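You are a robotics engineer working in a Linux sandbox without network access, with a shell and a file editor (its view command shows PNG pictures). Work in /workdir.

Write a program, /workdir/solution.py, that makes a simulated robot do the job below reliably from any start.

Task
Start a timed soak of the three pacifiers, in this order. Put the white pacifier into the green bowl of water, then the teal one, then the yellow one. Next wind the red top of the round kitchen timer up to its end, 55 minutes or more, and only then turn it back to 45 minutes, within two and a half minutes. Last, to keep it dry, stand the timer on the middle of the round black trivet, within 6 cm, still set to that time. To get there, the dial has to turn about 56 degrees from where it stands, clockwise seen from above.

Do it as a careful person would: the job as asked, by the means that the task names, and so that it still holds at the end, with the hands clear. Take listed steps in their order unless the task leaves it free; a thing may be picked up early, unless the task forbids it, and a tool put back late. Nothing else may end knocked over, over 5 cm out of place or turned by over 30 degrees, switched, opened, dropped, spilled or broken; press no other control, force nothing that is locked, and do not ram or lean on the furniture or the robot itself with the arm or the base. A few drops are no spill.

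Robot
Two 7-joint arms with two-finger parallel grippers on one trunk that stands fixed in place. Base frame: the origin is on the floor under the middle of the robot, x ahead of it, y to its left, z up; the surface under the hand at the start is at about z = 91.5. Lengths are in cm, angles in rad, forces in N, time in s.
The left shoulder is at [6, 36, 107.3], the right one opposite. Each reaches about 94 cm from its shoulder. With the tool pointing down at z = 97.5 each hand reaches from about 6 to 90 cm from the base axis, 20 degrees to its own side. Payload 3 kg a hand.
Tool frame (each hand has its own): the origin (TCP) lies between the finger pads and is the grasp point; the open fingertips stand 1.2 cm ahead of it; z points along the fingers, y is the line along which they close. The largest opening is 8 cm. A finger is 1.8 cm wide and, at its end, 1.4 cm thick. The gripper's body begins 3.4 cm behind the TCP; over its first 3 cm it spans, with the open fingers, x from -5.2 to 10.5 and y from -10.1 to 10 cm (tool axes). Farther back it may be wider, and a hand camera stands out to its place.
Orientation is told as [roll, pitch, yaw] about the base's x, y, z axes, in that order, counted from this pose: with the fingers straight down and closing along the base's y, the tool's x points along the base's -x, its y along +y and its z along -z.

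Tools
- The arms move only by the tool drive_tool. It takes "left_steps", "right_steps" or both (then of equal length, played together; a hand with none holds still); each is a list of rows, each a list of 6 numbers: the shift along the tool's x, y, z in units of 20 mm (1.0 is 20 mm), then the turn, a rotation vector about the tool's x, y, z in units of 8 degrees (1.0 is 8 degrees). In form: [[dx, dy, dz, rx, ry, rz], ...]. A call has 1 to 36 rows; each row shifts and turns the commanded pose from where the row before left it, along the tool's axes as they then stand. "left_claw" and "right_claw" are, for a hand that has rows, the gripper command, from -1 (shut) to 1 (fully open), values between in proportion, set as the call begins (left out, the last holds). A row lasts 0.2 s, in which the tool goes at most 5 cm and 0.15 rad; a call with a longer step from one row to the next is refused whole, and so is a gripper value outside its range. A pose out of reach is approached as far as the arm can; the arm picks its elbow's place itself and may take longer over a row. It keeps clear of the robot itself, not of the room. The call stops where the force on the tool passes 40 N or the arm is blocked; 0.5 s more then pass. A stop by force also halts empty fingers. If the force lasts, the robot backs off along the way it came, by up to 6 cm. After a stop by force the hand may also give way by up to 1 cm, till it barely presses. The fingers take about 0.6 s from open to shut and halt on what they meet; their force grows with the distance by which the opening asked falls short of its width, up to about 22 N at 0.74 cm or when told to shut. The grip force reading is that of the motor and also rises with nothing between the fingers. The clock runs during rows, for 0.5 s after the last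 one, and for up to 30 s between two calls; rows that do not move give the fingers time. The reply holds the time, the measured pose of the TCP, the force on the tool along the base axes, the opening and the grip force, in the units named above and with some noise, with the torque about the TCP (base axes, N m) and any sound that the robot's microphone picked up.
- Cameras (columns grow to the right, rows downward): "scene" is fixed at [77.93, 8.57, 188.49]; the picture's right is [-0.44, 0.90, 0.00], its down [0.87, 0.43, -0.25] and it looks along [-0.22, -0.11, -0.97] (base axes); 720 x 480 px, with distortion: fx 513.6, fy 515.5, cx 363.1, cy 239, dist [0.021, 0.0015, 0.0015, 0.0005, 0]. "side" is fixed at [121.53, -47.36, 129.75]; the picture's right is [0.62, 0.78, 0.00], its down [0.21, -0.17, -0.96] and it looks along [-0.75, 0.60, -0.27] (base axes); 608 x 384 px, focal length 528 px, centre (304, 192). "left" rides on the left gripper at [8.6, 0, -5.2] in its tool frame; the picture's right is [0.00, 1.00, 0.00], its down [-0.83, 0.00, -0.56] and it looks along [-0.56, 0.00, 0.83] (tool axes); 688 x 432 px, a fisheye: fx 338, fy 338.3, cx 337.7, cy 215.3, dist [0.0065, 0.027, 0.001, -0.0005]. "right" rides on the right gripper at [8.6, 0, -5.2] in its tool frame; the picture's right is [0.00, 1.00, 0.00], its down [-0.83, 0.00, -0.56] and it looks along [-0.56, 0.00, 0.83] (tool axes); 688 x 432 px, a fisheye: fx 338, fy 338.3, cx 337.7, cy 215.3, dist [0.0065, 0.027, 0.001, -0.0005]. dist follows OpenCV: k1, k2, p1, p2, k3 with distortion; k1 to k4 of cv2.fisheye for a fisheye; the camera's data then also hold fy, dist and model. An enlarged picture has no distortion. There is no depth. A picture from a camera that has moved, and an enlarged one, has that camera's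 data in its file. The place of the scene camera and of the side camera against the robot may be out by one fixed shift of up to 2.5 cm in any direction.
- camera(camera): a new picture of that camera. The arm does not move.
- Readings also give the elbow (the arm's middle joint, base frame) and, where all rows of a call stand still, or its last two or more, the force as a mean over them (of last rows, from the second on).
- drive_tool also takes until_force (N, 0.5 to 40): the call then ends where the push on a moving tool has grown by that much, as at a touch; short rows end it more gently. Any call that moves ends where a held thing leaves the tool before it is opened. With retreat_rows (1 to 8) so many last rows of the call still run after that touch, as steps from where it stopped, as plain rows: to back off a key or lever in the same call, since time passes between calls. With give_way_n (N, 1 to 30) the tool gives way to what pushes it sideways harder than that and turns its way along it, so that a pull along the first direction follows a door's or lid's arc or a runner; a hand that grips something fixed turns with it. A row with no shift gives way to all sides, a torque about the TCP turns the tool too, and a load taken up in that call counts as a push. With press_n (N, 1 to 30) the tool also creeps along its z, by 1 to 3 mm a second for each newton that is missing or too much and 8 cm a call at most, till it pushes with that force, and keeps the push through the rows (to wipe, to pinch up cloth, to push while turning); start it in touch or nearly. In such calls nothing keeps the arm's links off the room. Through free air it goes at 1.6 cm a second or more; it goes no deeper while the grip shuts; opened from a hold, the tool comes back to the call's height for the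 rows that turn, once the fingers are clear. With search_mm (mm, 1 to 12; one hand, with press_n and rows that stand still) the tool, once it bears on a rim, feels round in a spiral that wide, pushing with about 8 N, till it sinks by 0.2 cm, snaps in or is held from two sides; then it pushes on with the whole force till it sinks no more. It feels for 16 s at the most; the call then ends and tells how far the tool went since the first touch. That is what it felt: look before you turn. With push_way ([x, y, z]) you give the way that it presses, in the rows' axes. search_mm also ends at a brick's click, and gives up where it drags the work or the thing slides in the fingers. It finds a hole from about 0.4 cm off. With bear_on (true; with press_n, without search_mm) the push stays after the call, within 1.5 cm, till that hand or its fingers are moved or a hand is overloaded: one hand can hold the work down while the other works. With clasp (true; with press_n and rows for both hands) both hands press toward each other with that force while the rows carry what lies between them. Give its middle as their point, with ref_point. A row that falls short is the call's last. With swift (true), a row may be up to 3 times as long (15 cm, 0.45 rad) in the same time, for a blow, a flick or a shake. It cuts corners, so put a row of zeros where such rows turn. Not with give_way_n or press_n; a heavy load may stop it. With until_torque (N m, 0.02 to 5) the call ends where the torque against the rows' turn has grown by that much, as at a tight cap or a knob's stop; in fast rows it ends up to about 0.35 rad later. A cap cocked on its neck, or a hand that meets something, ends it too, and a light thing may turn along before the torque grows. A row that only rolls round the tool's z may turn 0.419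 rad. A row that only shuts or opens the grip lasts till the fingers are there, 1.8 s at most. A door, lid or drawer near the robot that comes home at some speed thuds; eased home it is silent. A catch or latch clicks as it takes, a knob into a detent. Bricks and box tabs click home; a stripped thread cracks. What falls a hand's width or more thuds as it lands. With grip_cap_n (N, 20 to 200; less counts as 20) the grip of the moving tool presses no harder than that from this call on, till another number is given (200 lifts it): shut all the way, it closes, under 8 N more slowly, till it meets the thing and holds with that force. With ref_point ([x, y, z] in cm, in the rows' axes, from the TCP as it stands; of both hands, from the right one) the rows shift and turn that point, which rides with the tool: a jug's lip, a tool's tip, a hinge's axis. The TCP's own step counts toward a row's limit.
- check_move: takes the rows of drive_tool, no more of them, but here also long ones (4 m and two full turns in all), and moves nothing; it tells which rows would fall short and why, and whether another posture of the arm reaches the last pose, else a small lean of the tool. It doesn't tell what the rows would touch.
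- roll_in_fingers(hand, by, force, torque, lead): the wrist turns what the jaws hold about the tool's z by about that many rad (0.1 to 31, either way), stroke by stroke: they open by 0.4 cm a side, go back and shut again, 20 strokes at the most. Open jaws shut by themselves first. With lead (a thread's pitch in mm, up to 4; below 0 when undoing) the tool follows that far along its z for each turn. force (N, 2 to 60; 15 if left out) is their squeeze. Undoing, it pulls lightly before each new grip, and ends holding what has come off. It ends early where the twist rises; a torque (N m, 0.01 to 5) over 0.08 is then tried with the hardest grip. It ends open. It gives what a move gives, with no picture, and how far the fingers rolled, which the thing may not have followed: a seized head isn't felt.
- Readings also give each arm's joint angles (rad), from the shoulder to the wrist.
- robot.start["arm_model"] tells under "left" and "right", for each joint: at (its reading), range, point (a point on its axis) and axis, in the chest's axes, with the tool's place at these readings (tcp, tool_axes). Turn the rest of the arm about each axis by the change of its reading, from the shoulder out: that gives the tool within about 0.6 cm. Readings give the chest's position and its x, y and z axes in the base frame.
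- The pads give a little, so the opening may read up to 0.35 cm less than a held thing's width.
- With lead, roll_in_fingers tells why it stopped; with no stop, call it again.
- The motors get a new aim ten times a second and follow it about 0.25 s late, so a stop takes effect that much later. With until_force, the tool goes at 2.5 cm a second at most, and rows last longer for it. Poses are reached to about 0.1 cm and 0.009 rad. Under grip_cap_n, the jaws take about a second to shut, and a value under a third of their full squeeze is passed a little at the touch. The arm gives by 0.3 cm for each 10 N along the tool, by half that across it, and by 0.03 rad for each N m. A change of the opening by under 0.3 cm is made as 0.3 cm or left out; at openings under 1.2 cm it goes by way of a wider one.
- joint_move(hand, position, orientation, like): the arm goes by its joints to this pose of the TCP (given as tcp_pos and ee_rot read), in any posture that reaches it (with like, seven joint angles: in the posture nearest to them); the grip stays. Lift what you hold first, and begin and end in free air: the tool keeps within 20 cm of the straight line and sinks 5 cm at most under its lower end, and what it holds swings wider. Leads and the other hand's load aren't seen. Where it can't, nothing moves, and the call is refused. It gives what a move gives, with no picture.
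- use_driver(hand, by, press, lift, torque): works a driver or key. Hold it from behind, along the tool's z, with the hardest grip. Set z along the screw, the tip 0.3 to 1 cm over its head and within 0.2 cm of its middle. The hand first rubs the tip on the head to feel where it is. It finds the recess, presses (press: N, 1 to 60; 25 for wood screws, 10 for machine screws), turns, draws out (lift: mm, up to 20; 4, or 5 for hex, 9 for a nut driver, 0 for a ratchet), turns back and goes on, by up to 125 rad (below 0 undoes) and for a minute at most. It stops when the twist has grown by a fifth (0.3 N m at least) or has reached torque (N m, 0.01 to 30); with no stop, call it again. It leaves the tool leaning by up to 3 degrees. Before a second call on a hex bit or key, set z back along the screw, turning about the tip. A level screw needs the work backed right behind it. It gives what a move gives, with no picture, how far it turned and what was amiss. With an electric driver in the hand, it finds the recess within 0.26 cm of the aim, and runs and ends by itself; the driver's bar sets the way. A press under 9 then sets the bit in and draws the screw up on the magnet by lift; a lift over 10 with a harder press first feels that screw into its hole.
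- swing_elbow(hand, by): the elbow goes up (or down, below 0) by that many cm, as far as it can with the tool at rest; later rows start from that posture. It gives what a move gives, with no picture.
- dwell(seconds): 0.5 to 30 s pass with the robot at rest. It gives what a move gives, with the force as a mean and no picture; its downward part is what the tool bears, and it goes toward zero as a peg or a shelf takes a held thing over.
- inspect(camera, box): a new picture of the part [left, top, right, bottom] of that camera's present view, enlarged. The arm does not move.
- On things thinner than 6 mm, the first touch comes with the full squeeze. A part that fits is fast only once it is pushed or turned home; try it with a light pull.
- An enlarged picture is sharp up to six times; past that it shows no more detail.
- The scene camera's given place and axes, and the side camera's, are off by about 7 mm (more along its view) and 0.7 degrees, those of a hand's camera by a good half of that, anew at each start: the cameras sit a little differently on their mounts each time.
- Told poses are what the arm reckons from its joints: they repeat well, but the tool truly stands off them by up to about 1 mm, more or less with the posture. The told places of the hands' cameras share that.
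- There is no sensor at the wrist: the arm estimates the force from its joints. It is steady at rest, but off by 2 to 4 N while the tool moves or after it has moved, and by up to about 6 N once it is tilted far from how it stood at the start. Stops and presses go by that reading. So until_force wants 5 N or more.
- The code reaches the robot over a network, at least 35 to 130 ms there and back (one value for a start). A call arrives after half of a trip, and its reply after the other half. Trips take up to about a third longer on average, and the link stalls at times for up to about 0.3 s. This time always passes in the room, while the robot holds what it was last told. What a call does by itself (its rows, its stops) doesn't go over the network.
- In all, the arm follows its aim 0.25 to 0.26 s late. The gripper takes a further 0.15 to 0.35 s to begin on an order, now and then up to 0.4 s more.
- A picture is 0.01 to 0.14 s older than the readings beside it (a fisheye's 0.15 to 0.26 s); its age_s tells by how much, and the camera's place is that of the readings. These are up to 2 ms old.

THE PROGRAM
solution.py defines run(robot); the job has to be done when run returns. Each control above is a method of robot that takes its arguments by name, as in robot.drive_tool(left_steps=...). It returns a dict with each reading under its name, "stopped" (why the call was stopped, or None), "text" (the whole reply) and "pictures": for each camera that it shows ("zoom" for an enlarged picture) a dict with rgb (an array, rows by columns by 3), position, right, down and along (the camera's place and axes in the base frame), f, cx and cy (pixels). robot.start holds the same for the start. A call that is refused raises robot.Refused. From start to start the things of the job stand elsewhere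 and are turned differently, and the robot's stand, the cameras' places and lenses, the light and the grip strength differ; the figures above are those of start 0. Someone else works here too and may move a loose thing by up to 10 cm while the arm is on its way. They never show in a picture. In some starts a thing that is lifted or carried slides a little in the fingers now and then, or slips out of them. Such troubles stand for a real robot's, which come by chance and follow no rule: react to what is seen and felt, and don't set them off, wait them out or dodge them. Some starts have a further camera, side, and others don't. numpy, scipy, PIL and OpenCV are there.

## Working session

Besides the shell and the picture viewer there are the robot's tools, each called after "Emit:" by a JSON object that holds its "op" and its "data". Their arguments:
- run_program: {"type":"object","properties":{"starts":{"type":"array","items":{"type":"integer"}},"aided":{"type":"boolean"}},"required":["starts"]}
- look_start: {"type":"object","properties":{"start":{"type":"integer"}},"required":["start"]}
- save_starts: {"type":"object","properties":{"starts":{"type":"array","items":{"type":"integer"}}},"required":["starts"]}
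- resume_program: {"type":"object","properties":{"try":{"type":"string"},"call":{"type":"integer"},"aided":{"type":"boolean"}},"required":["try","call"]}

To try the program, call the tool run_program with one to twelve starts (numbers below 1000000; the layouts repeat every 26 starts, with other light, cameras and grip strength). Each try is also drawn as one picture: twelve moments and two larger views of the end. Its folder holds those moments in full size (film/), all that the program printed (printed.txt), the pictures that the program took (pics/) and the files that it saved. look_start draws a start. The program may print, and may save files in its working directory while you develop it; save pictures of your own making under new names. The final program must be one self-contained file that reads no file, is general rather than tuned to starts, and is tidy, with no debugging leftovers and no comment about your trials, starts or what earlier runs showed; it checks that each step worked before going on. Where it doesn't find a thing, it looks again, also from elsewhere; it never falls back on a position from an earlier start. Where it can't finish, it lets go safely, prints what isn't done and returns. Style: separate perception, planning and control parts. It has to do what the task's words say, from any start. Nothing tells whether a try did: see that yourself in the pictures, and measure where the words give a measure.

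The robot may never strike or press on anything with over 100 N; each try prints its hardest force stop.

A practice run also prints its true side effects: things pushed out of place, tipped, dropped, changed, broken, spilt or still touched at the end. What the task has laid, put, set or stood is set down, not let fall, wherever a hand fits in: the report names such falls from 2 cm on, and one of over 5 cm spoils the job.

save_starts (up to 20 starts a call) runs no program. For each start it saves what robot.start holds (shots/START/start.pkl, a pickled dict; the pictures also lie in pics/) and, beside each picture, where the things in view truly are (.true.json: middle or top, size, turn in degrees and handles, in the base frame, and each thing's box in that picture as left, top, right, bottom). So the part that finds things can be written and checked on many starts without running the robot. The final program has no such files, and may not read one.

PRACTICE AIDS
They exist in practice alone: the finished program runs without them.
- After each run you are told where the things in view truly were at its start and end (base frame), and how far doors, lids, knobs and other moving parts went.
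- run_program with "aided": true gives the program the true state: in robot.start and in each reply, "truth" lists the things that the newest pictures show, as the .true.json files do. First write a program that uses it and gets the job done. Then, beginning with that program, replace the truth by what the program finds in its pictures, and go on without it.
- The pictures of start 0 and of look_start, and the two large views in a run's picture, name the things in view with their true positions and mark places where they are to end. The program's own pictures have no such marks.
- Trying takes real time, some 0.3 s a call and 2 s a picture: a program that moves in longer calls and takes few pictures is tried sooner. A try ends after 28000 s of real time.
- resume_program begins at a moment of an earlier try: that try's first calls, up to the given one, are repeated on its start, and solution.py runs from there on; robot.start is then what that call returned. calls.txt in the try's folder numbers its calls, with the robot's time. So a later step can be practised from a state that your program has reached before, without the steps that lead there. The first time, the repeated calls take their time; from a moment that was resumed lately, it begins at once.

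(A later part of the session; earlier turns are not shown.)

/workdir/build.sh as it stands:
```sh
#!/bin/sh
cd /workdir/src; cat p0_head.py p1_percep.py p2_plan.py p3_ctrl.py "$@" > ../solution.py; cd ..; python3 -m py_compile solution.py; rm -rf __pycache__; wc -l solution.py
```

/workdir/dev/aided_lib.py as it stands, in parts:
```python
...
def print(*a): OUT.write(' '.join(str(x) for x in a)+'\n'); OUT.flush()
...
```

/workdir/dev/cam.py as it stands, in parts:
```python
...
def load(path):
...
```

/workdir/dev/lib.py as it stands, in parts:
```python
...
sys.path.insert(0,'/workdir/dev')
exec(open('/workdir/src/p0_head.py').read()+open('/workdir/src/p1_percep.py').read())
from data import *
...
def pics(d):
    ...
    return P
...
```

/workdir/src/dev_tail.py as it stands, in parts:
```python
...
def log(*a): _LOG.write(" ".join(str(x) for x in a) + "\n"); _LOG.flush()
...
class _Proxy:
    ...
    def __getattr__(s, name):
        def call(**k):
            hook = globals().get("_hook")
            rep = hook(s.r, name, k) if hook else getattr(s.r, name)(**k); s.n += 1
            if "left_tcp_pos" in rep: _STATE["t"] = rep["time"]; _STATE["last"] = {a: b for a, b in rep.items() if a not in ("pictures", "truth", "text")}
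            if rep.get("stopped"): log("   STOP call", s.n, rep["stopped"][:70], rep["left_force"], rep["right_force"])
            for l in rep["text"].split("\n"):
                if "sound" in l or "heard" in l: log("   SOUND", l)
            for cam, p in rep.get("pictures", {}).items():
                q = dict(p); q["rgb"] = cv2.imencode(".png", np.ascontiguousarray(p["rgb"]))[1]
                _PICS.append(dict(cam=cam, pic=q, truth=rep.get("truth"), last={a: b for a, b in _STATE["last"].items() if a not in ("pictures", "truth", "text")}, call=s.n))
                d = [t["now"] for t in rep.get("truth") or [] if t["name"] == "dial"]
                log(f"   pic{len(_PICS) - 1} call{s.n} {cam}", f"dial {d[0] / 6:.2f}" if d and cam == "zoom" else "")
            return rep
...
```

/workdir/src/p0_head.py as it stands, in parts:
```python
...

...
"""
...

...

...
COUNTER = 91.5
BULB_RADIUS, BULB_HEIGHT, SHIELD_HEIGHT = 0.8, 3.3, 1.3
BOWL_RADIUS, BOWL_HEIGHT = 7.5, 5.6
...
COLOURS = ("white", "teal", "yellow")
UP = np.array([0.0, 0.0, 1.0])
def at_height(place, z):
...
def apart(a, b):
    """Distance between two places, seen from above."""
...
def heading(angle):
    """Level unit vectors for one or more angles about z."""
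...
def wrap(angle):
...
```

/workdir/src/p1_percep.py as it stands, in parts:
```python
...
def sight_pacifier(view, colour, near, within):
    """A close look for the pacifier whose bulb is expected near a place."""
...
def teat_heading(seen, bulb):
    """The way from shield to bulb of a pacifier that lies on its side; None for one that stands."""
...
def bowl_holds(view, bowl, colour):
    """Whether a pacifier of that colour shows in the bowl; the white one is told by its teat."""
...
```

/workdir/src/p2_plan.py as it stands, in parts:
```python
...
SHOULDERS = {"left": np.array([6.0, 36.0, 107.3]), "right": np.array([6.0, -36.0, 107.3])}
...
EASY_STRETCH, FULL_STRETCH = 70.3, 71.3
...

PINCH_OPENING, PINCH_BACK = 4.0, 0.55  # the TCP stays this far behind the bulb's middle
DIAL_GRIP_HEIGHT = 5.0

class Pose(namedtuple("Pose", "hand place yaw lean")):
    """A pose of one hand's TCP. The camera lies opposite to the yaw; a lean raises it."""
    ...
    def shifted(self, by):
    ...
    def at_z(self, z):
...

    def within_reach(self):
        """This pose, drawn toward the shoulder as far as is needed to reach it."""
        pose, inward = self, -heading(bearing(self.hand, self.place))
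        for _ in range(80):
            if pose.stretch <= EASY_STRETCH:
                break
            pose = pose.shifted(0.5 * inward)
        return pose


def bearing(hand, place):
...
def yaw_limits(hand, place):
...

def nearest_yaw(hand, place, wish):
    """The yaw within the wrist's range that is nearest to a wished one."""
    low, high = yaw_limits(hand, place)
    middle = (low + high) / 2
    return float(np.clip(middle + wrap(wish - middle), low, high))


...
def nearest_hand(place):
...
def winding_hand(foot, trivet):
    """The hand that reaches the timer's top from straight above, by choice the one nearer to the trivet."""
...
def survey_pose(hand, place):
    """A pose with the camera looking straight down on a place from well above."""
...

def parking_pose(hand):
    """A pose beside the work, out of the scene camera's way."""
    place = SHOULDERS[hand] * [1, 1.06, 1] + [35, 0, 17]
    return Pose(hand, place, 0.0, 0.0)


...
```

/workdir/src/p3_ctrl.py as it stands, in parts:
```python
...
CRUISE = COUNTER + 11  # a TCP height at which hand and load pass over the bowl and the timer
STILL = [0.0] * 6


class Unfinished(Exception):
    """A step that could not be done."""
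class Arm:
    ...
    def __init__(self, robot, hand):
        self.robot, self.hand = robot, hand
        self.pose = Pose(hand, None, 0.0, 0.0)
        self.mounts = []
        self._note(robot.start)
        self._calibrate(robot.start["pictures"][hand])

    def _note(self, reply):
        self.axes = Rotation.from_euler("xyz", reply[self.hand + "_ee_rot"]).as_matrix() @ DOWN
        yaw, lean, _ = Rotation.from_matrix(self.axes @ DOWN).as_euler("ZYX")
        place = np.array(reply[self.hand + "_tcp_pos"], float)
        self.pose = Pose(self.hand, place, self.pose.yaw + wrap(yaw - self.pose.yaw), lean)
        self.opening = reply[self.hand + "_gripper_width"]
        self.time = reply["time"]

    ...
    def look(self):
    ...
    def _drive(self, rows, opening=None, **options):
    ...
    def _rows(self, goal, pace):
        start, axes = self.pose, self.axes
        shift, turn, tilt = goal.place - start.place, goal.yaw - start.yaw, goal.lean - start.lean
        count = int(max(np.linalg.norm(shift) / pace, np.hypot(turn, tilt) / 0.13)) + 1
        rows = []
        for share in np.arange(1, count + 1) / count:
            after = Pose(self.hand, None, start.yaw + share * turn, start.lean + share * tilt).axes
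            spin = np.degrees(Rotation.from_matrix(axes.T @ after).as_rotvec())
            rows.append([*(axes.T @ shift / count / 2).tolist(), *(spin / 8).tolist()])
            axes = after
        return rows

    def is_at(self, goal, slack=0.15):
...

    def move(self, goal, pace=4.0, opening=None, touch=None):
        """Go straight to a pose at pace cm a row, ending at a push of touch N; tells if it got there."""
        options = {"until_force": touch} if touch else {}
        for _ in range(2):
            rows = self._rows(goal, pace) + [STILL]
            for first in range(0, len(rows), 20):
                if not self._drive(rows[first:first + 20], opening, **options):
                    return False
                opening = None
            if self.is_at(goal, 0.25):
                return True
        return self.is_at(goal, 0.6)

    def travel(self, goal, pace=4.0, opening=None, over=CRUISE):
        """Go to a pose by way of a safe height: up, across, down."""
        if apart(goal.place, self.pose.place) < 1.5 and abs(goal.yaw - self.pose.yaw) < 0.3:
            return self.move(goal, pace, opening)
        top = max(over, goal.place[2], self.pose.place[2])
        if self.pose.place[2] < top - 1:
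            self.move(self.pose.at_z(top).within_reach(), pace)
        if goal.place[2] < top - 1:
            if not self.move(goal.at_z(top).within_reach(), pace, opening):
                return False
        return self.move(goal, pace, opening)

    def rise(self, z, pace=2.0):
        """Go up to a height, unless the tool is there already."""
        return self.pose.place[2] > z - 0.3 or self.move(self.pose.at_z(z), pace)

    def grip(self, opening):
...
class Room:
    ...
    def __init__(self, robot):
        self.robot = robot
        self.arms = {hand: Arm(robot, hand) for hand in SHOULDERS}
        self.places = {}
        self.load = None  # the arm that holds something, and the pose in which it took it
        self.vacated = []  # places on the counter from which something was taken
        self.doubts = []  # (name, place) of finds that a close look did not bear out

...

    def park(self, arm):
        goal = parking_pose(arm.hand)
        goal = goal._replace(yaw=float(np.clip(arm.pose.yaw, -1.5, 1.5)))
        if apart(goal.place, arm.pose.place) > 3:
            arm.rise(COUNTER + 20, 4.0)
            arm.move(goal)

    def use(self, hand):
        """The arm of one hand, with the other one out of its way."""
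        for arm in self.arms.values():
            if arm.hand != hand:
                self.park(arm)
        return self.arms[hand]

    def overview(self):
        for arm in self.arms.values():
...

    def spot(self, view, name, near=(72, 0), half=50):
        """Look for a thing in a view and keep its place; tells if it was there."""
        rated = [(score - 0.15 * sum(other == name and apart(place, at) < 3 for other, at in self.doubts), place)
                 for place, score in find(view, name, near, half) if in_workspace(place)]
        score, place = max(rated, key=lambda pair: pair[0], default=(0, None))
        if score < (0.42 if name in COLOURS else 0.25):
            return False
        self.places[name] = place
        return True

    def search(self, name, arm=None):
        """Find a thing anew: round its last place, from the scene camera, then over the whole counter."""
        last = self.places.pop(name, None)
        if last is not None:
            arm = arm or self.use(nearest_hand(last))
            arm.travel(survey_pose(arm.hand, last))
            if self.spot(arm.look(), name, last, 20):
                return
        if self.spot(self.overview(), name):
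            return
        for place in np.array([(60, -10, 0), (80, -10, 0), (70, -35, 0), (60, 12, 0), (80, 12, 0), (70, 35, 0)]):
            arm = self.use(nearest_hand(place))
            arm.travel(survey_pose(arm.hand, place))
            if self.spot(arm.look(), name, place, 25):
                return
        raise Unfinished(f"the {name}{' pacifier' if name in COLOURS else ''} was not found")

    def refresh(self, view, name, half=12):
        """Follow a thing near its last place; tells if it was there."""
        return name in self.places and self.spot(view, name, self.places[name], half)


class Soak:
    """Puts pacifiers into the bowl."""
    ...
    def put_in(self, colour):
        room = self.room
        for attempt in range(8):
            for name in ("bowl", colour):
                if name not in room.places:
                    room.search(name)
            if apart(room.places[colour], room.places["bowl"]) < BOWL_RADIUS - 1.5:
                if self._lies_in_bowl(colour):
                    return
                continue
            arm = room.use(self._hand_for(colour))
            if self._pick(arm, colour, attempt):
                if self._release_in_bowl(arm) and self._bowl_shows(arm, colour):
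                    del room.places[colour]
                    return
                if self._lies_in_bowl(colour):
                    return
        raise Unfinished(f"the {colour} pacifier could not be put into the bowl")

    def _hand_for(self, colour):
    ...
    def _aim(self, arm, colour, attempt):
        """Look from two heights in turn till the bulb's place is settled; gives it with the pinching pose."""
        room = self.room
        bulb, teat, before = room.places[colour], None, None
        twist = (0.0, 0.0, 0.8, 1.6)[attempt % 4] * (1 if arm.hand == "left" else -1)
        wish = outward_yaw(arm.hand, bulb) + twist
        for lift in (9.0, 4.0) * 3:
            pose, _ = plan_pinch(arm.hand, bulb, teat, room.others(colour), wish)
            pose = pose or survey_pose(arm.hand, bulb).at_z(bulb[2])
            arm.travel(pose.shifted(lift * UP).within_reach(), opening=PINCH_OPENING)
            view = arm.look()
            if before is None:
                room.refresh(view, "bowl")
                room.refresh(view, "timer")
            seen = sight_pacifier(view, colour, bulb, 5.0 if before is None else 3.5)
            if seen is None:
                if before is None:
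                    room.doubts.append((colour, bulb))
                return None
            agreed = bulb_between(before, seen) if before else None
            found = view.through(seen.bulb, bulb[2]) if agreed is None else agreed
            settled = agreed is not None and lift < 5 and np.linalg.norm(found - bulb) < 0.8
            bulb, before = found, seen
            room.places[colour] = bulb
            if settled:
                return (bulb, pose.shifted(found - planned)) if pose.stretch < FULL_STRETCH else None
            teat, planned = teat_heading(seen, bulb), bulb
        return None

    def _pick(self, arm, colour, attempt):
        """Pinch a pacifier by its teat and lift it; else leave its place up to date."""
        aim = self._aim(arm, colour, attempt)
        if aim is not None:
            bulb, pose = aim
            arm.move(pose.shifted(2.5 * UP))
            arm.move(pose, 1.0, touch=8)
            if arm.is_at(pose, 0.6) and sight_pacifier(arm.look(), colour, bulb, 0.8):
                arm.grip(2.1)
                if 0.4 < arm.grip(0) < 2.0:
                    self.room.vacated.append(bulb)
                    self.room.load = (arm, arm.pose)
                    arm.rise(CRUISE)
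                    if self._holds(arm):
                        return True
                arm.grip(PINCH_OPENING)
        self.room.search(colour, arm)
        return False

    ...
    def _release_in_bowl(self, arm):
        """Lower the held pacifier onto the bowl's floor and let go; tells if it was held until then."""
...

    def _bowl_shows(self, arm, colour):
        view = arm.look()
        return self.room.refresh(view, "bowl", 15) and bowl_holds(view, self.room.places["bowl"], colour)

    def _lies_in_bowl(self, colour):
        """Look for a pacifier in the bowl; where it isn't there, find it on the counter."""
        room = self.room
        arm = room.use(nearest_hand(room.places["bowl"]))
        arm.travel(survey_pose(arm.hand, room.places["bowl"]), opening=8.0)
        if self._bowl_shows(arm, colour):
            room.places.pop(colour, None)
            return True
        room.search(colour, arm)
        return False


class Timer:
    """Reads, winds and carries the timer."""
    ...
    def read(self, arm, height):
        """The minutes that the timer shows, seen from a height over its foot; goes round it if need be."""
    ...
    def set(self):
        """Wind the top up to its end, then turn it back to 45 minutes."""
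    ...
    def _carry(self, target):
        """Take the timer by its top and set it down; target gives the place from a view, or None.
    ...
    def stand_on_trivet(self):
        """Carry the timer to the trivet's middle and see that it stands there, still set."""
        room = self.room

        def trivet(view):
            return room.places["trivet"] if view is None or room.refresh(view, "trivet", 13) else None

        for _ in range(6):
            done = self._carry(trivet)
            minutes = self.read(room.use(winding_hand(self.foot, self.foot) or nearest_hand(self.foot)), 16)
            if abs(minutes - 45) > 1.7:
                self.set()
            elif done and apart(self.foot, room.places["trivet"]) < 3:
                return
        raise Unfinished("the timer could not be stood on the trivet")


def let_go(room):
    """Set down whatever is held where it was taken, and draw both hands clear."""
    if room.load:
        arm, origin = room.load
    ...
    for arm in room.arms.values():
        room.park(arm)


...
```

View /workdir/dev/m1.png

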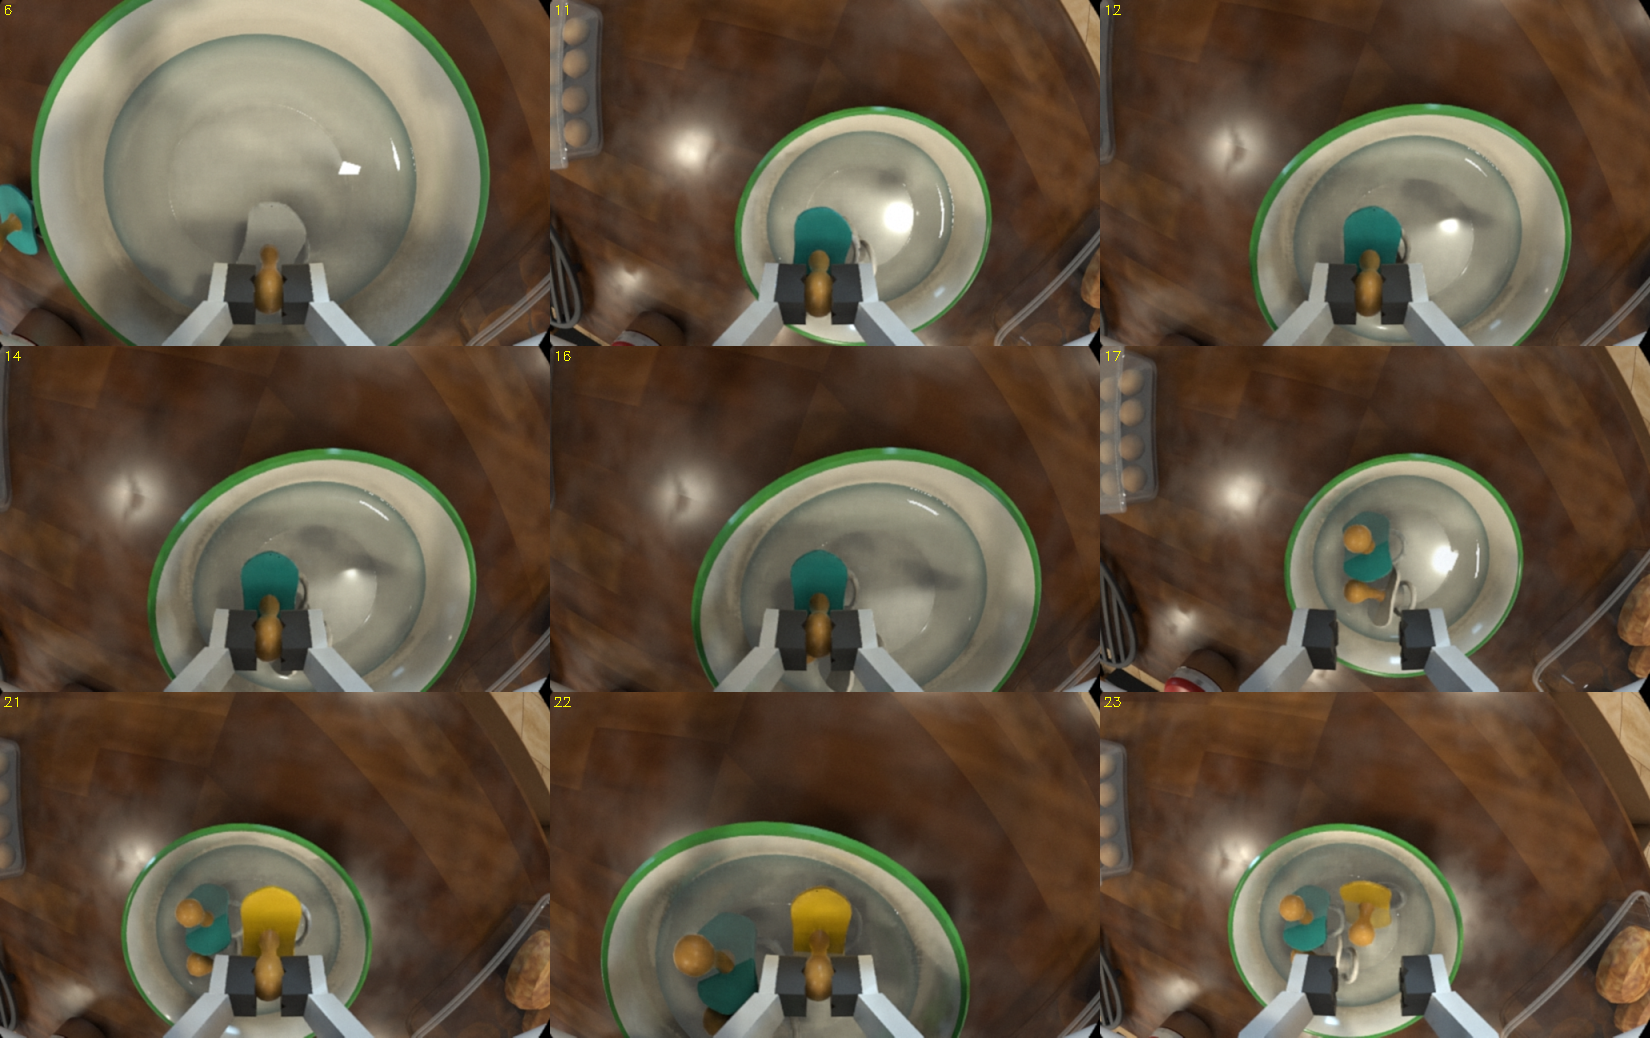

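```bash
cd /workdir/dev && cat data.py; cat > mv.py <<'E'
import pickle,glob,sys,numpy as np
for f in sorted(glob.glob('/workdir/runs/%s*/pics.pkl'%(sys.argv[1] if len(sys.argv)>1 else ''))+(glob.glob('/workdir/runs/*/log.pkl') if len(sys.argv)<2 else [])):
    P=pickle.load(open(f,'rb')); last={}; ev=[]
    for i,p in enumerate(P):
        for t in p.get('truth') or []:
            if 'centre' not in t: continue
            c=np.array(t['centre']); n=t['name']
            if n=='pacifier': continue
            if n in last and np.linalg.norm(c-last[n])>1.0 and sum(u['name']==n for u in p['truth'])==1 and n not in('apple','banana'): ev.append(f"{n}@{i} {last[n]}->{c}")
            last[n]=c
    pac=[(t['centre'][2],t['tilt']) for p in P if p.get('truth') and sum(t['name']=='pacifier' for t in p['truth'])==3 for t in p['truth'] if t['name']=='pacifier'][-3:]
    print(f.split('/')[-2],pac,[e for e in ev if 'timer' not in e][:4],sum('timer' in e for e in ev))
E
python3 mv.py
```

```text
import pickle,glob,json,numpy as np
from scipy.spatial.transform import Rotation as Rot
DOWN=np.diag([-1.,1.,-1.])
def logs(pat='005'):
    for f in sorted(glob.glob(f'/workdir/runs/{pat}_start*/log.pkl')):
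        yield f.split('/')[-2],pickle.load(open(f,'rb'))
def tool(d,h): return np.array(d[h+'_tcp_pos']),Rot.from_euler('xyz',d[h+'_ee_rot']).as_matrix()@DOWN,d[h+'_gripper_width']
def shots():
    for s in range(20):
        d=pickle.load(open(f'/workdir/shots/{s}/start.pkl','rb'))
        T={}
        for c in d['pictures']:
            for t in json.load(open(f'/workdir/shots/{s}/pics/000_{c}.true.json'))['things']:
                if 'centre' in t: T.setdefault(t['name'],{})[tuple(t['centre'])]=t
        k={n:list(v.values())[0] for n,v in T.items()}
        ps=sorted(T['pacifier'].values(),key=lambda t:t['centre'][1])
        if len(ps)==3:
            for n,t in zip(('yellow','white','teal'),ps): k[n]=t
        k['all']=T
        yield s,d,k
def teat(t):
    y=np.radians(t['yaw']); return np.array(t['centre'])*[1,1,0]+[-.4*np.sin(y),.4*np.cos(y),94.85]
005_start1 [(94.5, 55), (94.5, 63), (94.5, 55)] ['dial@33 [73.1 -3.2 96.3]->[ 73.1  -3.1 100.6]', 'dial@34 [ 73.1  -3.1 100.6]->[ 73.   16.  100.7]', 'dial@35 [ 73.   16.  100.7]->[73.1 16.  98.1]'] 3
005_start13 [(94.7, 14), (94.6, 56), (94.8, 18)] ['muffin@6 [ 74.  -48.6  95.4]->[ 89.8 -39.1  95.4]', 'dial@33 [68.4  2.  96.3]->[ 68.5   2.1 100.4]', 'dial@34 [ 68.5   2.1 100.4]->[ 68.2  21.1 100.4]', 'dial@35 [ 68.2  21.1 100.4]->[68.1 21.  98.1]'] 3
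005_start15 [(94.5, 27), (94.6, 59), (94.7, 15)] ['muffin@6 [ 69.  -43.6  95.4]->[ 84.8 -34.1  95.4]', 'dial@33 [63.2  6.8 96.3]->[ 63.2   6.9 100.5]', 'dial@34 [ 63.2   6.9 100.5]->[ 62.9  26.  100.5]', 'dial@35 [ 62.9  26.  100.5]->[63.  26.  98.1]'] 3
005_start16 [(94.4, 48), (94.6, 58), (94.4, 48)] ['muffin@6 [ 74.  -43.6  95.4]->[ 89.8 -34.1  95.4]', 'dial@33 [68.1  6.9 96.3]->[ 68.    7.  100.4]', 'dial@34 [ 68.    7.  100.4]->[ 68.   26.  100.5]', 'dial@35 [ 68.   26.  100.5]->[68.  26.  98.1]'] 3
005_start19 [(94.4, 48), (94.4, 67), (94.5, 53)] ['muffin@6 [ 69.  -43.6  95.4]->[ 84.8 -34.1  95.4]', 'muffin@20 [ 76.4 -48.   95.4]->[ 84.8 -34.1  95.4]', 'dial@33 [63.1  7.  96.3]->[ 63.    7.  100.4]', 'dial@34 [ 63.    7.  100.4]->[ 63.1  26.  100.6]'] 3
005_start3 [(94.5, 54), (94.4, 66), (94.5, 48)] ['muffin@6 [ 74.  -43.6  95.4]->[ 89.8 -34.1  95.4]', 'dial@33 [68.3  7.  96.3]->[ 68.4   7.2 100.6]', 'dial@34 [ 68.4   7.2 100.6]->[ 68.1  26.1 100.7]', 'dial@35 [ 68.1  26.1 100.7]->[68.  26.  98.1]'] 3
005_start5 [(94.5, 48), (94.5, 63), (94.7, 15)] ['muffin@6 [ 74.  -48.6  95.4]->[ 89.8 -39.1  95.4]', 'dial@33 [68.2  2.1 96.3]->[ 68.3   2.2 100.5]', 'dial@34 [ 68.3   2.2 100.5]->[ 67.3  16.1 100.5]', 'dial@35 [ 67.3  16.1 100.5]->[67.4 16.2 98.1]'] 3
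005_start6 [(94.4, 5), (94.6, 12), (94.7, 15)] ['dial@33 [63.2  1.7 96.3]->[ 63.3   1.7 100.6]', 'dial@34 [ 63.3   1.7 100.6]->[ 63.   21.1 100.4]', 'dial@35 [ 63.   21.1 100.4]->[63.  21.1 98.1]'] 3
006_start1 [(93.5, 0), (93.5, 0), (93.5, 0)] [] 0
006_start13 [(93.5, 0), (93.5, 0), (93.5, 0)] [] 0
007_start1 [(93.5, 0), (93.5, 0), (93.5, 0)] [] 0
007_start13 [(93.5, 0), (93.5, 0), (93.5, 0)] ['dial@1 [68.   2.  96.3]->[63.7 -2.9 96.3]'] 1
008_start16 [(93.5, 0), (93.5, 0), (93.6, 1)] [] 0
008_start5 [(93.5, 0), (93.5, 0), (93.6, 0)] [] 0
009_start0 [(94.4, 5), (94.5, 55), (94.5, 60)] ['muffin@4 [ 74.  -43.6  95.4]->[ 89.8 -34.1  95.4]', 'dial@30 [67.9  7.1 96.3]->[67.8 25.8 98.8]'] 1
009_start9 [(94.4, 48), (94.7, 14), (94.6, 57)] ['muffin@11 [ 85.6 -46.   95.4]->[ 89.8 -39.1  95.4]', 'dial@32 [68.   2.  96.3]->[68.  20.2 99.8]', 'dial@33 [68.  20.2 99.8]->[68.  20.9 98.1]'] 2
010_start27 [(94.4, 48), (94.5, 55), (94.4, 48)] ['dial@33 [73.1 -3.  96.3]->[72.6 15.6 99.8]', 'dial@34 [72.6 15.6 99.8]->[72.9 15.9 98.1]'] 2
010_start28 [(94.4, 5), (94.0, 111), (95.4, 28)] ['muffin@4 [ 69.  -53.6  95.4]->[ 84.8 -44.1  95.4]', 'dial@34 [62.9 -3.  96.3]->[62.8 15.5 99.9]', 'dial@35 [62.8 15.5 99.9]->[63.  15.8 98.1]'] 2
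010_start30 [(94.6, 56), (94.4, 5), (94.5, 62)] ['muffin@10 [ 80.6 -46.   95.4]->[ 84.8 -39.1  95.4]', 'muffin@16 [ 76.4 -53.   95.4]->[ 84.8 -39.1  95.4]', 'dial@33 [63.   2.  96.3]->[62.8 20.2 99.8]', 'dial@34 [62.8 20.2 99.8]->[62.9 20.7 98.1]'] 2
010_start33 [(94.6, 30), (94.6, 36), (94.7, 18)] ['muffin@4 [ 74.  -53.6  95.4]->[ 89.8 -44.1  95.4]', 'dial@29 [68.  -3.  96.3]->[67.9 15.2 99.9]', 'dial@30 [67.9 15.2 99.9]->[68.  15.9 98.1]'] 2
010_start34 [(94.4, 67), (94.6, 36), (94.5, 49)] ['muffin@5 [ 85.6 -46.   95.4]->[ 89.8 -39.1  95.4]', 'muffin@21 [ 81.4 -53.   95.4]->[ 89.8 -39.1  95.4]'] 0
010_start37 [(94.5, 66), (94.6, 28), (94.8, 44)] ['muffin@12 [ 80.6 -41.   95.4]->[ 84.8 -34.1  95.4]', 'muffin@17 [ 76.4 -48.   95.4]->[ 84.8 -34.1  95.4]', 'dial@34 [63.   7.  96.3]->[63.1 25.5 99.9]', 'dial@35 [63.1 25.5 99.9]->[63.2 26.  98.1]'] 2
010_start38 [(94.7, 14), (94.5, 59), (94.7, 15)] ['muffin@4 [ 79.  -53.6  95.4]->[ 94.8 -44.1  95.4]', 'dial@29 [73.1 -3.  96.3]->[72.4 15.2 99.9]', 'dial@30 [72.4 15.2 99.9]->[73.  15.7 98.1]'] 2
010_start39 [(94.5, 39), (94.4, 68), (94.7, 15)] ['muffin@4 [ 74.  -48.6  95.4]->[ 89.8 -39.1  95.4]', 'muffin@16 [ 81.4 -53.   95.4]->[ 89.8 -39.1  95.4]', 'dial@32 [68.2  1.9 96.3]->[68.1 20.1 99.8]', 'dial@33 [68.1 20.1 99.8]->[68.1 20.8 98.1]'] 2
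010_start41 [(94.5, 48), (94.7, 40), (94.7, 34)] ['muffin@26 [ 76.4 -48.   95.4]->[ 84.8 -34.1  95.4]', 'dial@39 [63.   7.  96.3]->[62.5 24.9 99.9]', 'dial@40 [62.5 24.9 99.9]->[63.3 26.2 99.9]', 'dial@41 [63.3 26.2 99.9]->[63.3 26.2 98.1]'] 3
010_start42 [(94.5, 55), (94.4, 48), (94.5, 53)] ['muffin@1 [ 74.  -43.6  95.4]->[ 89.8 -34.1  95.4]', 'muffin@4 [ 74.  -43.6  95.4]->[ 89.8 -34.1  95.4]', 'muffin@11 [ 85.6 -41.   95.4]->[ 89.8 -34.1  95.4]', 'dial@31 [68.   7.  96.3]->[66.7 10.7 96.3]'] 3
```

```bash
cd /workdir/src && python3 - <<'E'
import re
def sub(f,a,b):
    t=open(f).read(); assert t.count(a)==1,(f,a,t.count(a)); open(f,'w').write(t.replace(a,b))
sub('p0_head.py','BULB_RADIUS, BULB_HEIGHT, SHIELD_HEIGHT = 0.8, 3.3, 1.3','BULB_RADIUS, BULB_HEIGHT = 0.8, 3.3')
sub('p2_plan.py','''    def within_reach(self):
        """This pose, drawn toward the shoulder as far as is needed to reach it."""
        pose, inward = self, -heading(bearing(self.hand, self.place))
        for _ in range(80):
            if pose.stretch <= EASY_STRETCH:
                break
            pose = pose.shifted(0.5 * inward)
        return pose
''','''    def within_reach(self, stretch=EASY_STRETCH):
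        """This pose, drawn toward the shoulder as far as is needed to reach it."""
        pose, inward = self, -heading(bearing(self.hand, self.place))
        for _ in range(80):
            if pose.stretch <= stretch:
                break
            pose = pose.shifted((pose.stretch - stretch + 0.02) * inward)
        return pose

    def way_to(self, goal, pace):
        """Poses on the straight way to a goal, pace cm apart; the arm is never stretched out flat."""
        shift, turn, tilt = goal.place - self.place, goal.yaw - self.yaw, goal.lean - self.lean
        count = int(max(np.linalg.norm(shift) / pace, np.hypot(turn, tilt) / 0.13)) + 1
        return [Pose(self.hand, self.place + share * shift, self.yaw + share * turn, self.lean + share * tilt)
                .within_reach(FULL_STRETCH + 0.1) for share in np.arange(1, count + 1) / count]
''')
sub('p2_plan.py','''def nearest_yaw(hand, place, wish):
    """The yaw within the wrist's range that is nearest to a wished one."""
    low, high = yaw_limits(hand, place)
    middle = (low + high) / 2
    return float(np.clip(middle + wrap(wish - middle), low, high))
''','''def unwrapped(hand, place, yaw):
    """A yaw, counted from the middle of the wrist's range without a full turn."""
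    middle = yaw_limits(hand, place).mean()
    return float(middle + wrap(yaw - middle))


def nearest_yaw(hand, place, wish):
    """The yaw within the wrist's range that is nearest to a wished one."""
    return float(np.clip(unwrapped(hand, place, wish), *yaw_limits(hand, place)))
''')
c='p3_ctrl.py'
sub(c,'''STILL = [0.0] * 6
''','''BRISK = 3.3  # cm a row, through free air
STILL = [0.0] * 6
''')
sub(c,'''        self.pose = Pose(hand, None, 0.0, 0.0)
        self.mounts = []
''','''        self.mounts = []
''')
sub(c,'Pose(self.hand, place, self.pose.yaw + wrap(yaw - self.pose.yaw), lean)','Pose(self.hand, place, unwrapped(self.hand, place, yaw), lean)')
sub(c,'''        start, axes = self.pose, self.axes
        shift, turn, tilt = goal.place - start.place, goal.yaw - start.yaw, goal.lean - start.lean
        count = int(max(np.linalg.norm(shift) / pace, np.hypot(turn, tilt) / 0.13)) + 1
        rows = []
        for share in np.arange(1, count + 1) / count:
            after = Pose(self.hand, None, start.yaw + share * turn, start.lean + share * tilt).axes
            spin = np.degrees(Rotation.from_matrix(axes.T @ after).as_rotvec())
            rows.append([*(axes.T @ shift / count / 2).tolist(), *(spin / 8).tolist()])
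            axes = after
        return rows
''','''        rows, place, axes = [], self.pose.place, self.axes
        for pose in self.pose.way_to(goal, pace):
            spin = np.degrees(Rotation.from_matrix(axes.T @ pose.axes).as_rotvec())
            rows.append([*(axes.T @ (pose.place - place) / 2).tolist(), *(spin / 8).tolist()])
            place, axes = pose.place, pose.axes
        return rows
''')
sub(c,'def move(self, goal, pace=4.0,','def move(self, goal, pace=BRISK,')
sub(c,'def travel(self, goal, pace=4.0,','def travel(self, goal, pace=BRISK,')
sub(c,'''        return self.pose.place[2] > z - 0.3 or self.move(self.pose.at_z(z), pace)
''','''        if self.pose.place[2] < z - 0.3:
            self.move(self.pose.at_z(z).within_reach(FULL_STRETCH), pace)

    def park(self):
        """Go beside the work; by the joints where the straight way is barred."""
        goal = parking_pose(self.hand, self.pose.yaw)
        if apart(goal.place, self.pose.place) > 3:
            self.rise(COUNTER + 20, BRISK)
            if not self.move(goal) and self.pose.place[2] > COUNTER + 19:
                self._note(self.robot.joint_move(hand=self.hand, position=goal.place.tolist(), orientation=[0, 0, 0],
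                                                 like=self.robot.start[self.hand + "_joint angles"]))
''')
sub('p2_plan.py','''def parking_pose(hand):
    """A pose beside the work, out of the scene camera's way."""
    place = SHOULDERS[hand] * [1, 1.06, 1] + [35, 0, 17]
    return Pose(hand, place, 0.0, 0.0)
''','''def parking_pose(hand, yaw):
    """A pose beside the work, out of the scene camera's way, with little turning from a yaw."""
    return Pose(hand, SHOULDERS[hand] * [1, 1.06, 1] + [35, 0, 17], float(np.clip(yaw, -1.5, 1.5)), 0.0)
''')
sub(c,'''    def park(self, arm):
        goal = parking_pose(arm.hand)
        goal = goal._replace(yaw=float(np.clip(arm.pose.yaw, -1.5, 1.5)))
        if apart(goal.place, arm.pose.place) > 3:
            arm.rise(COUNTER + 20, 4.0)
            arm.move(goal)

''','')
t=open(c).read().replace('self.park(arm)','arm.park()').replace('room.park(arm)','arm.park()'); open(c,'w').write(t)
sub(c,'''            if apart(room.places[colour], room.places["bowl"]) < BOWL_RADIUS - 1.5:
                if self._lies_in_bowl(colour):
                    return
                continue
            arm = room.use(self._hand_for(colour))
            if self._pick(arm, colour, attempt):
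                if self._release_in_bowl(arm) and self._bowl_shows(arm, colour):
                    del room.places[colour]
                    return
                if self._lies_in_bowl(colour):
                    return
        raise Unfinished(f"the {colour} pacifier could not be put into the bowl")
''','''            released = False
            if self._beside_bowl(colour):
                arm = room.use(self._hand_for(colour))
                if not self._pick(arm, colour, attempt):
                    continue
                released = self._release_in_bowl(arm)
            if self._lies_in_bowl(colour, released):
                return
        raise Unfinished(f"the {colour} pacifier could not be put into the bowl")

    def _beside_bowl(self, colour):
        return apart(self.room.places[colour], self.room.places["bowl"]) > BOWL_RADIUS - 1.5
''')
sub(c,'''            settled = agreed is not None and lift < 5 and np.linalg.norm(found - bulb) < 0.8
            bulb, before = found, seen
            room.places[colour] = bulb
            if settled:
                return (bulb, pose.shifted(found - planned)) if pose.stretch < FULL_STRETCH else None
            teat, planned = teat_heading(seen, bulb), bulb
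        return None
''','''            room.places[colour] = found
            if agreed is not None and lift < 5 and np.linalg.norm(found - bulb) < 0.8:
                return pose.shifted(found - bulb) if pose.stretch < FULL_STRETCH else None
            bulb, teat, before = found, teat_heading(seen, found), seen
        return None
''')
sub(c,'''till the bulb's place is settled; gives it with the pinching pose."""''','''till the bulb's place is settled; gives the pinching pose."""''')
sub(c,'''        aim = self._aim(arm, colour, attempt)
        if aim is not None:
            bulb, pose = aim
            arm.move(pose.shifted(2.5 * UP))
            arm.move(pose, 1.0, touch=8)
            if arm.is_at(pose, 0.6) and sight_pacifier(arm.look(), colour, bulb, 0.8):
''','''        pose = self._aim(arm, colour, attempt)
        if pose is not None:
            bulb = self.room.places[colour]
            arm.move(pose.shifted(2.5 * UP))
            arm.move(pose, 1.0, touch=8)
            seen = sight_pacifier(arm.look(), colour, bulb, 3.5)  # in the hand's shadow it may not show
            if arm.is_at(pose, 0.6) and (seen is None or np.linalg.norm(seen.bulb - bulb) < 0.8):
''')
sub(c,'''    def _bowl_shows(self, arm, colour):
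        view = arm.look()
        return self.room.refresh(view, "bowl", 15) and bowl_holds(view, self.room.places["bowl"], colour)

    def _lies_in_bowl(self, colour):
        """Look for a pacifier in the bowl; where it isn't there, find it on the counter."""
        room = self.room
        arm = room.use(nearest_hand(room.places["bowl"]))
        arm.travel(survey_pose(arm.hand, room.places["bowl"]), opening=8.0)
        if self._bowl_shows(arm, colour):
            room.places.pop(colour, None)
            return True
        room.search(colour, arm)
        return False
''','''    def _lies_in_bowl(self, colour, released):
        """Whether a pacifier is in the bowl, by two of three signs; else leave its place up to date.

        The signs: it was let go in the bowl, it shows in the bowl, it doesn't show beside the bowl.
        """
        room = self.room
        arm = room.use(room.active or nearest_hand(room.places["bowl"]))
        arm.travel(survey_pose(arm.hand, room.places["bowl"]), opening=8.0)
        view = arm.look()
        inside = room.refresh(view, "bowl", 15) and bowl_holds(view, room.places["bowl"], colour)
        beside = room.spot(view, colour, room.places["bowl"], 25) and self._beside_bowl(colour)
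        if sum([released, bool(inside), not beside]) >= 2:
            del room.places[colour]
            return True
        if not beside:
            room.search(colour, arm)
        return False
''')
sub(c,'''        self.places = {}
''','''        self.active = None  # the hand that is over the work
        self.places = {}
''')
sub(c,'''            if arm.hand != hand:
                arm.park()
        return self.arms[hand]
''','''            if arm.hand != hand:
                arm.park()
        self.active = hand
        return self.arms[hand]
''')
sub(c,'''            done = self._carry(trivet)
            minutes = self.read(room.use(winding_hand(self.foot, self.foot) or nearest_hand(self.foot)), 16)
            if abs(minutes - 45) > 1.7:
                self.set()
            elif done and apart(self.foot, room.places["trivet"]) < 3:
                return
''','''            if not self._carry(trivet):
                continue
            minutes = self.read(room.use(winding_hand(self.foot, self.foot) or nearest_hand(self.foot)), 16)
            if abs(minutes - 45) > 1.7:
                self.set()
            elif apart(self.foot, room.places["trivet"]) < 3:
                return
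''')
E
grep -n "active" p3_ctrl.py
```

```text
128:        self.active = None  # the hand that is over the work
142:        self.active = hand
305:        arm = room.use(room.active or nearest_hand(room.places["bowl"]))
```

```bash
cd /workdir/src && python3 - <<'E'
def sub(f,a,b):
    t=open(f).read(); assert t.count(a)==1,(f,a,t.count(a)); open(f,'w').write(t.replace(a,b))
c='p3_ctrl.py'
sub(c,'''        self.active = None  # the hand that is over the work
''','')
sub(c,'''        self.active = hand
''','')
sub(c,'''            released = False
            if self._beside_bowl(colour):
                arm = room.use(self._hand_for(colour))
''','''            arm, released = room.use(self._hand_for(colour)), False
            if self._beside_bowl(colour):
''')
sub(c,'self._lies_in_bowl(colour, released)','self._lies_in_bowl(arm, colour, released)')
sub(c,'def _lies_in_bowl(self, colour, released)','def _lies_in_bowl(self, arm, colour, released)')
sub(c,'''        arm = room.use(room.active or nearest_hand(room.places["bowl"]))
        arm.travel(survey_pose(arm.hand, room.places["bowl"]), opening=8.0)
        view = arm.look()
''','''        arm.travel(survey_pose(arm.hand, room.places["bowl"]), opening=8.0)
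        view = arm.look()
''')
t=open(c).read()
a=t.index('    def search(self, name, arm=None):'); b=t.index('    def refresh(self')
t=t[:a]+'''    def _lookouts(self, last, arm):
        """Views for a search, each with the middle and the half width of what it covers."""
        if last is not None:
            yield self.use(arm.hand if arm else nearest_hand(last)).survey(last), last, 20
        yield self.overview(), WORK_MIDDLE, 50
        for place in SURVEY_PLACES:
            yield self.use(nearest_hand(place)).survey(place), place, 25

    def search(self, name, arm=None):
        """Find a thing anew: round its last place, from the scene camera, then over the whole counter."""
        lookouts = self._lookouts(self.places.pop(name, None), arm)
        if not any(self.spot(view, name, near, half) for view, near, half in lookouts):
            raise Unfinished(f"the {name}{' pacifier' if name in COLOURS else ''} was not found")
        if arm:
            self.use(arm.hand)

'''+t[b:]
open(c,'w').write(t)
sub(c,'def spot(self, view, name, near=(72, 0), half=50):','def spot(self, view, name, near=WORK_MIDDLE, half=50):')
sub(c,'''    def park(self):
''','''    def survey(self, place):
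        """A view straight down on a place."""
        self.travel(survey_pose(self.hand, place))
        return self.look()

    def park(self):
''')
sub(c,'''        arm.travel(survey_pose(arm.hand, room.places["bowl"]), opening=8.0)
        view = arm.look()
''','''        view = arm.survey(room.places["bowl"])
''')
sub('p2_plan.py','''PINCH_OPENING,''','''WORK_MIDDLE = (72.0, 0.0)
SURVEY_PLACES = np.array([(60, -10, 0), (80, -10, 0), (70, -35, 0), (60, 12, 0), (80, 12, 0), (70, 35, 0)], float)

PINCH_OPENING,''') if False else None
t=open('p2_plan.py').read()
t=t.replace('''
PINCH_OPENING, PINCH_BACK =''','''WORK_MIDDLE = (72.0, 0.0)  # of the part of the counter that the arms reach
SURVEY_PLACES = np.array([(60, -10, 0), (80, -10, 0), (70, -35, 0), (60, 12, 0), (80, 12, 0), (70, 35, 0)], float)

PINCH_OPENING, PINCH_BACK =''',1); open('p2_plan.py','w').write(t)
E
cat > dev_drop.py <<'E'

# ---- drop tests
_rng = np.random.default_rng()
_drops = dict(n=0)
_rel = Soak._release_in_bowl
def _dropping(self, arm):
    _drops["n"] += 1
    if _drops["n"] % 3:
        bowl = self.room.places["bowl"]; here = arm.pose
        way = at_height(bowl, here.place[2]) - here.place; d = np.linalg.norm(way)
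        goal = here.shifted(way / d * _rng.uniform(0, max(d - 10, 0.1)))._replace(lean=float(np.clip(here.lean + _rng.uniform(-0.2, 0.7), 0, 0.9)), yaw=nearest_yaw(arm.hand, here.place, here.yaw + _rng.uniform(-.5, .5)))
        arm.move(goal); arm._drive(arm._rows(arm.pose.shifted(way / d * 6), 2.0), 2.5); arm.grip(0)
        log("   DROPPED")
    return _rel(self, arm)
Soak._release_in_bowl = _dropping
def _end(self): raise Unfinished("test ends")
Timer.set = _end
E
python3 - <<'E'
t=open('/workdir/src/dev_tail.py').read()
t=t.replace('''f"dial {d[0] / 6:.2f}" if d and cam == "zoom" else "")''','''f"dial {d[0] / 6:.2f}" if d and cam == "zoom" else "", " ".join(f"{t['name'][:3]}{t['centre']}t{t['tilt']}" for t in rep.get("truth") or [] if t["name"] in ("pacifier", "kitchen timer") and t.get("tilt", 0) > 8))''')
open('/workdir/src/dev_tail.py','w').write(t)
E
cd .. && ./build.sh dev_tail.py dev_drop.py; python3 -c "
import pickle;P=pickle.load(open('runs/010_start34/pics.pkl','rb'));print([t['name'] for t in P[0]['truth']])"
```

```text
1252 solution.py
['pacifier', 'cereal bowl', 'pacifier', 'pacifier', 'dial', 'kitchen timer', 'trivet', 'bottle teat', 'paper towel', 'baby bottle', 'muffin', 'trivet']
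```

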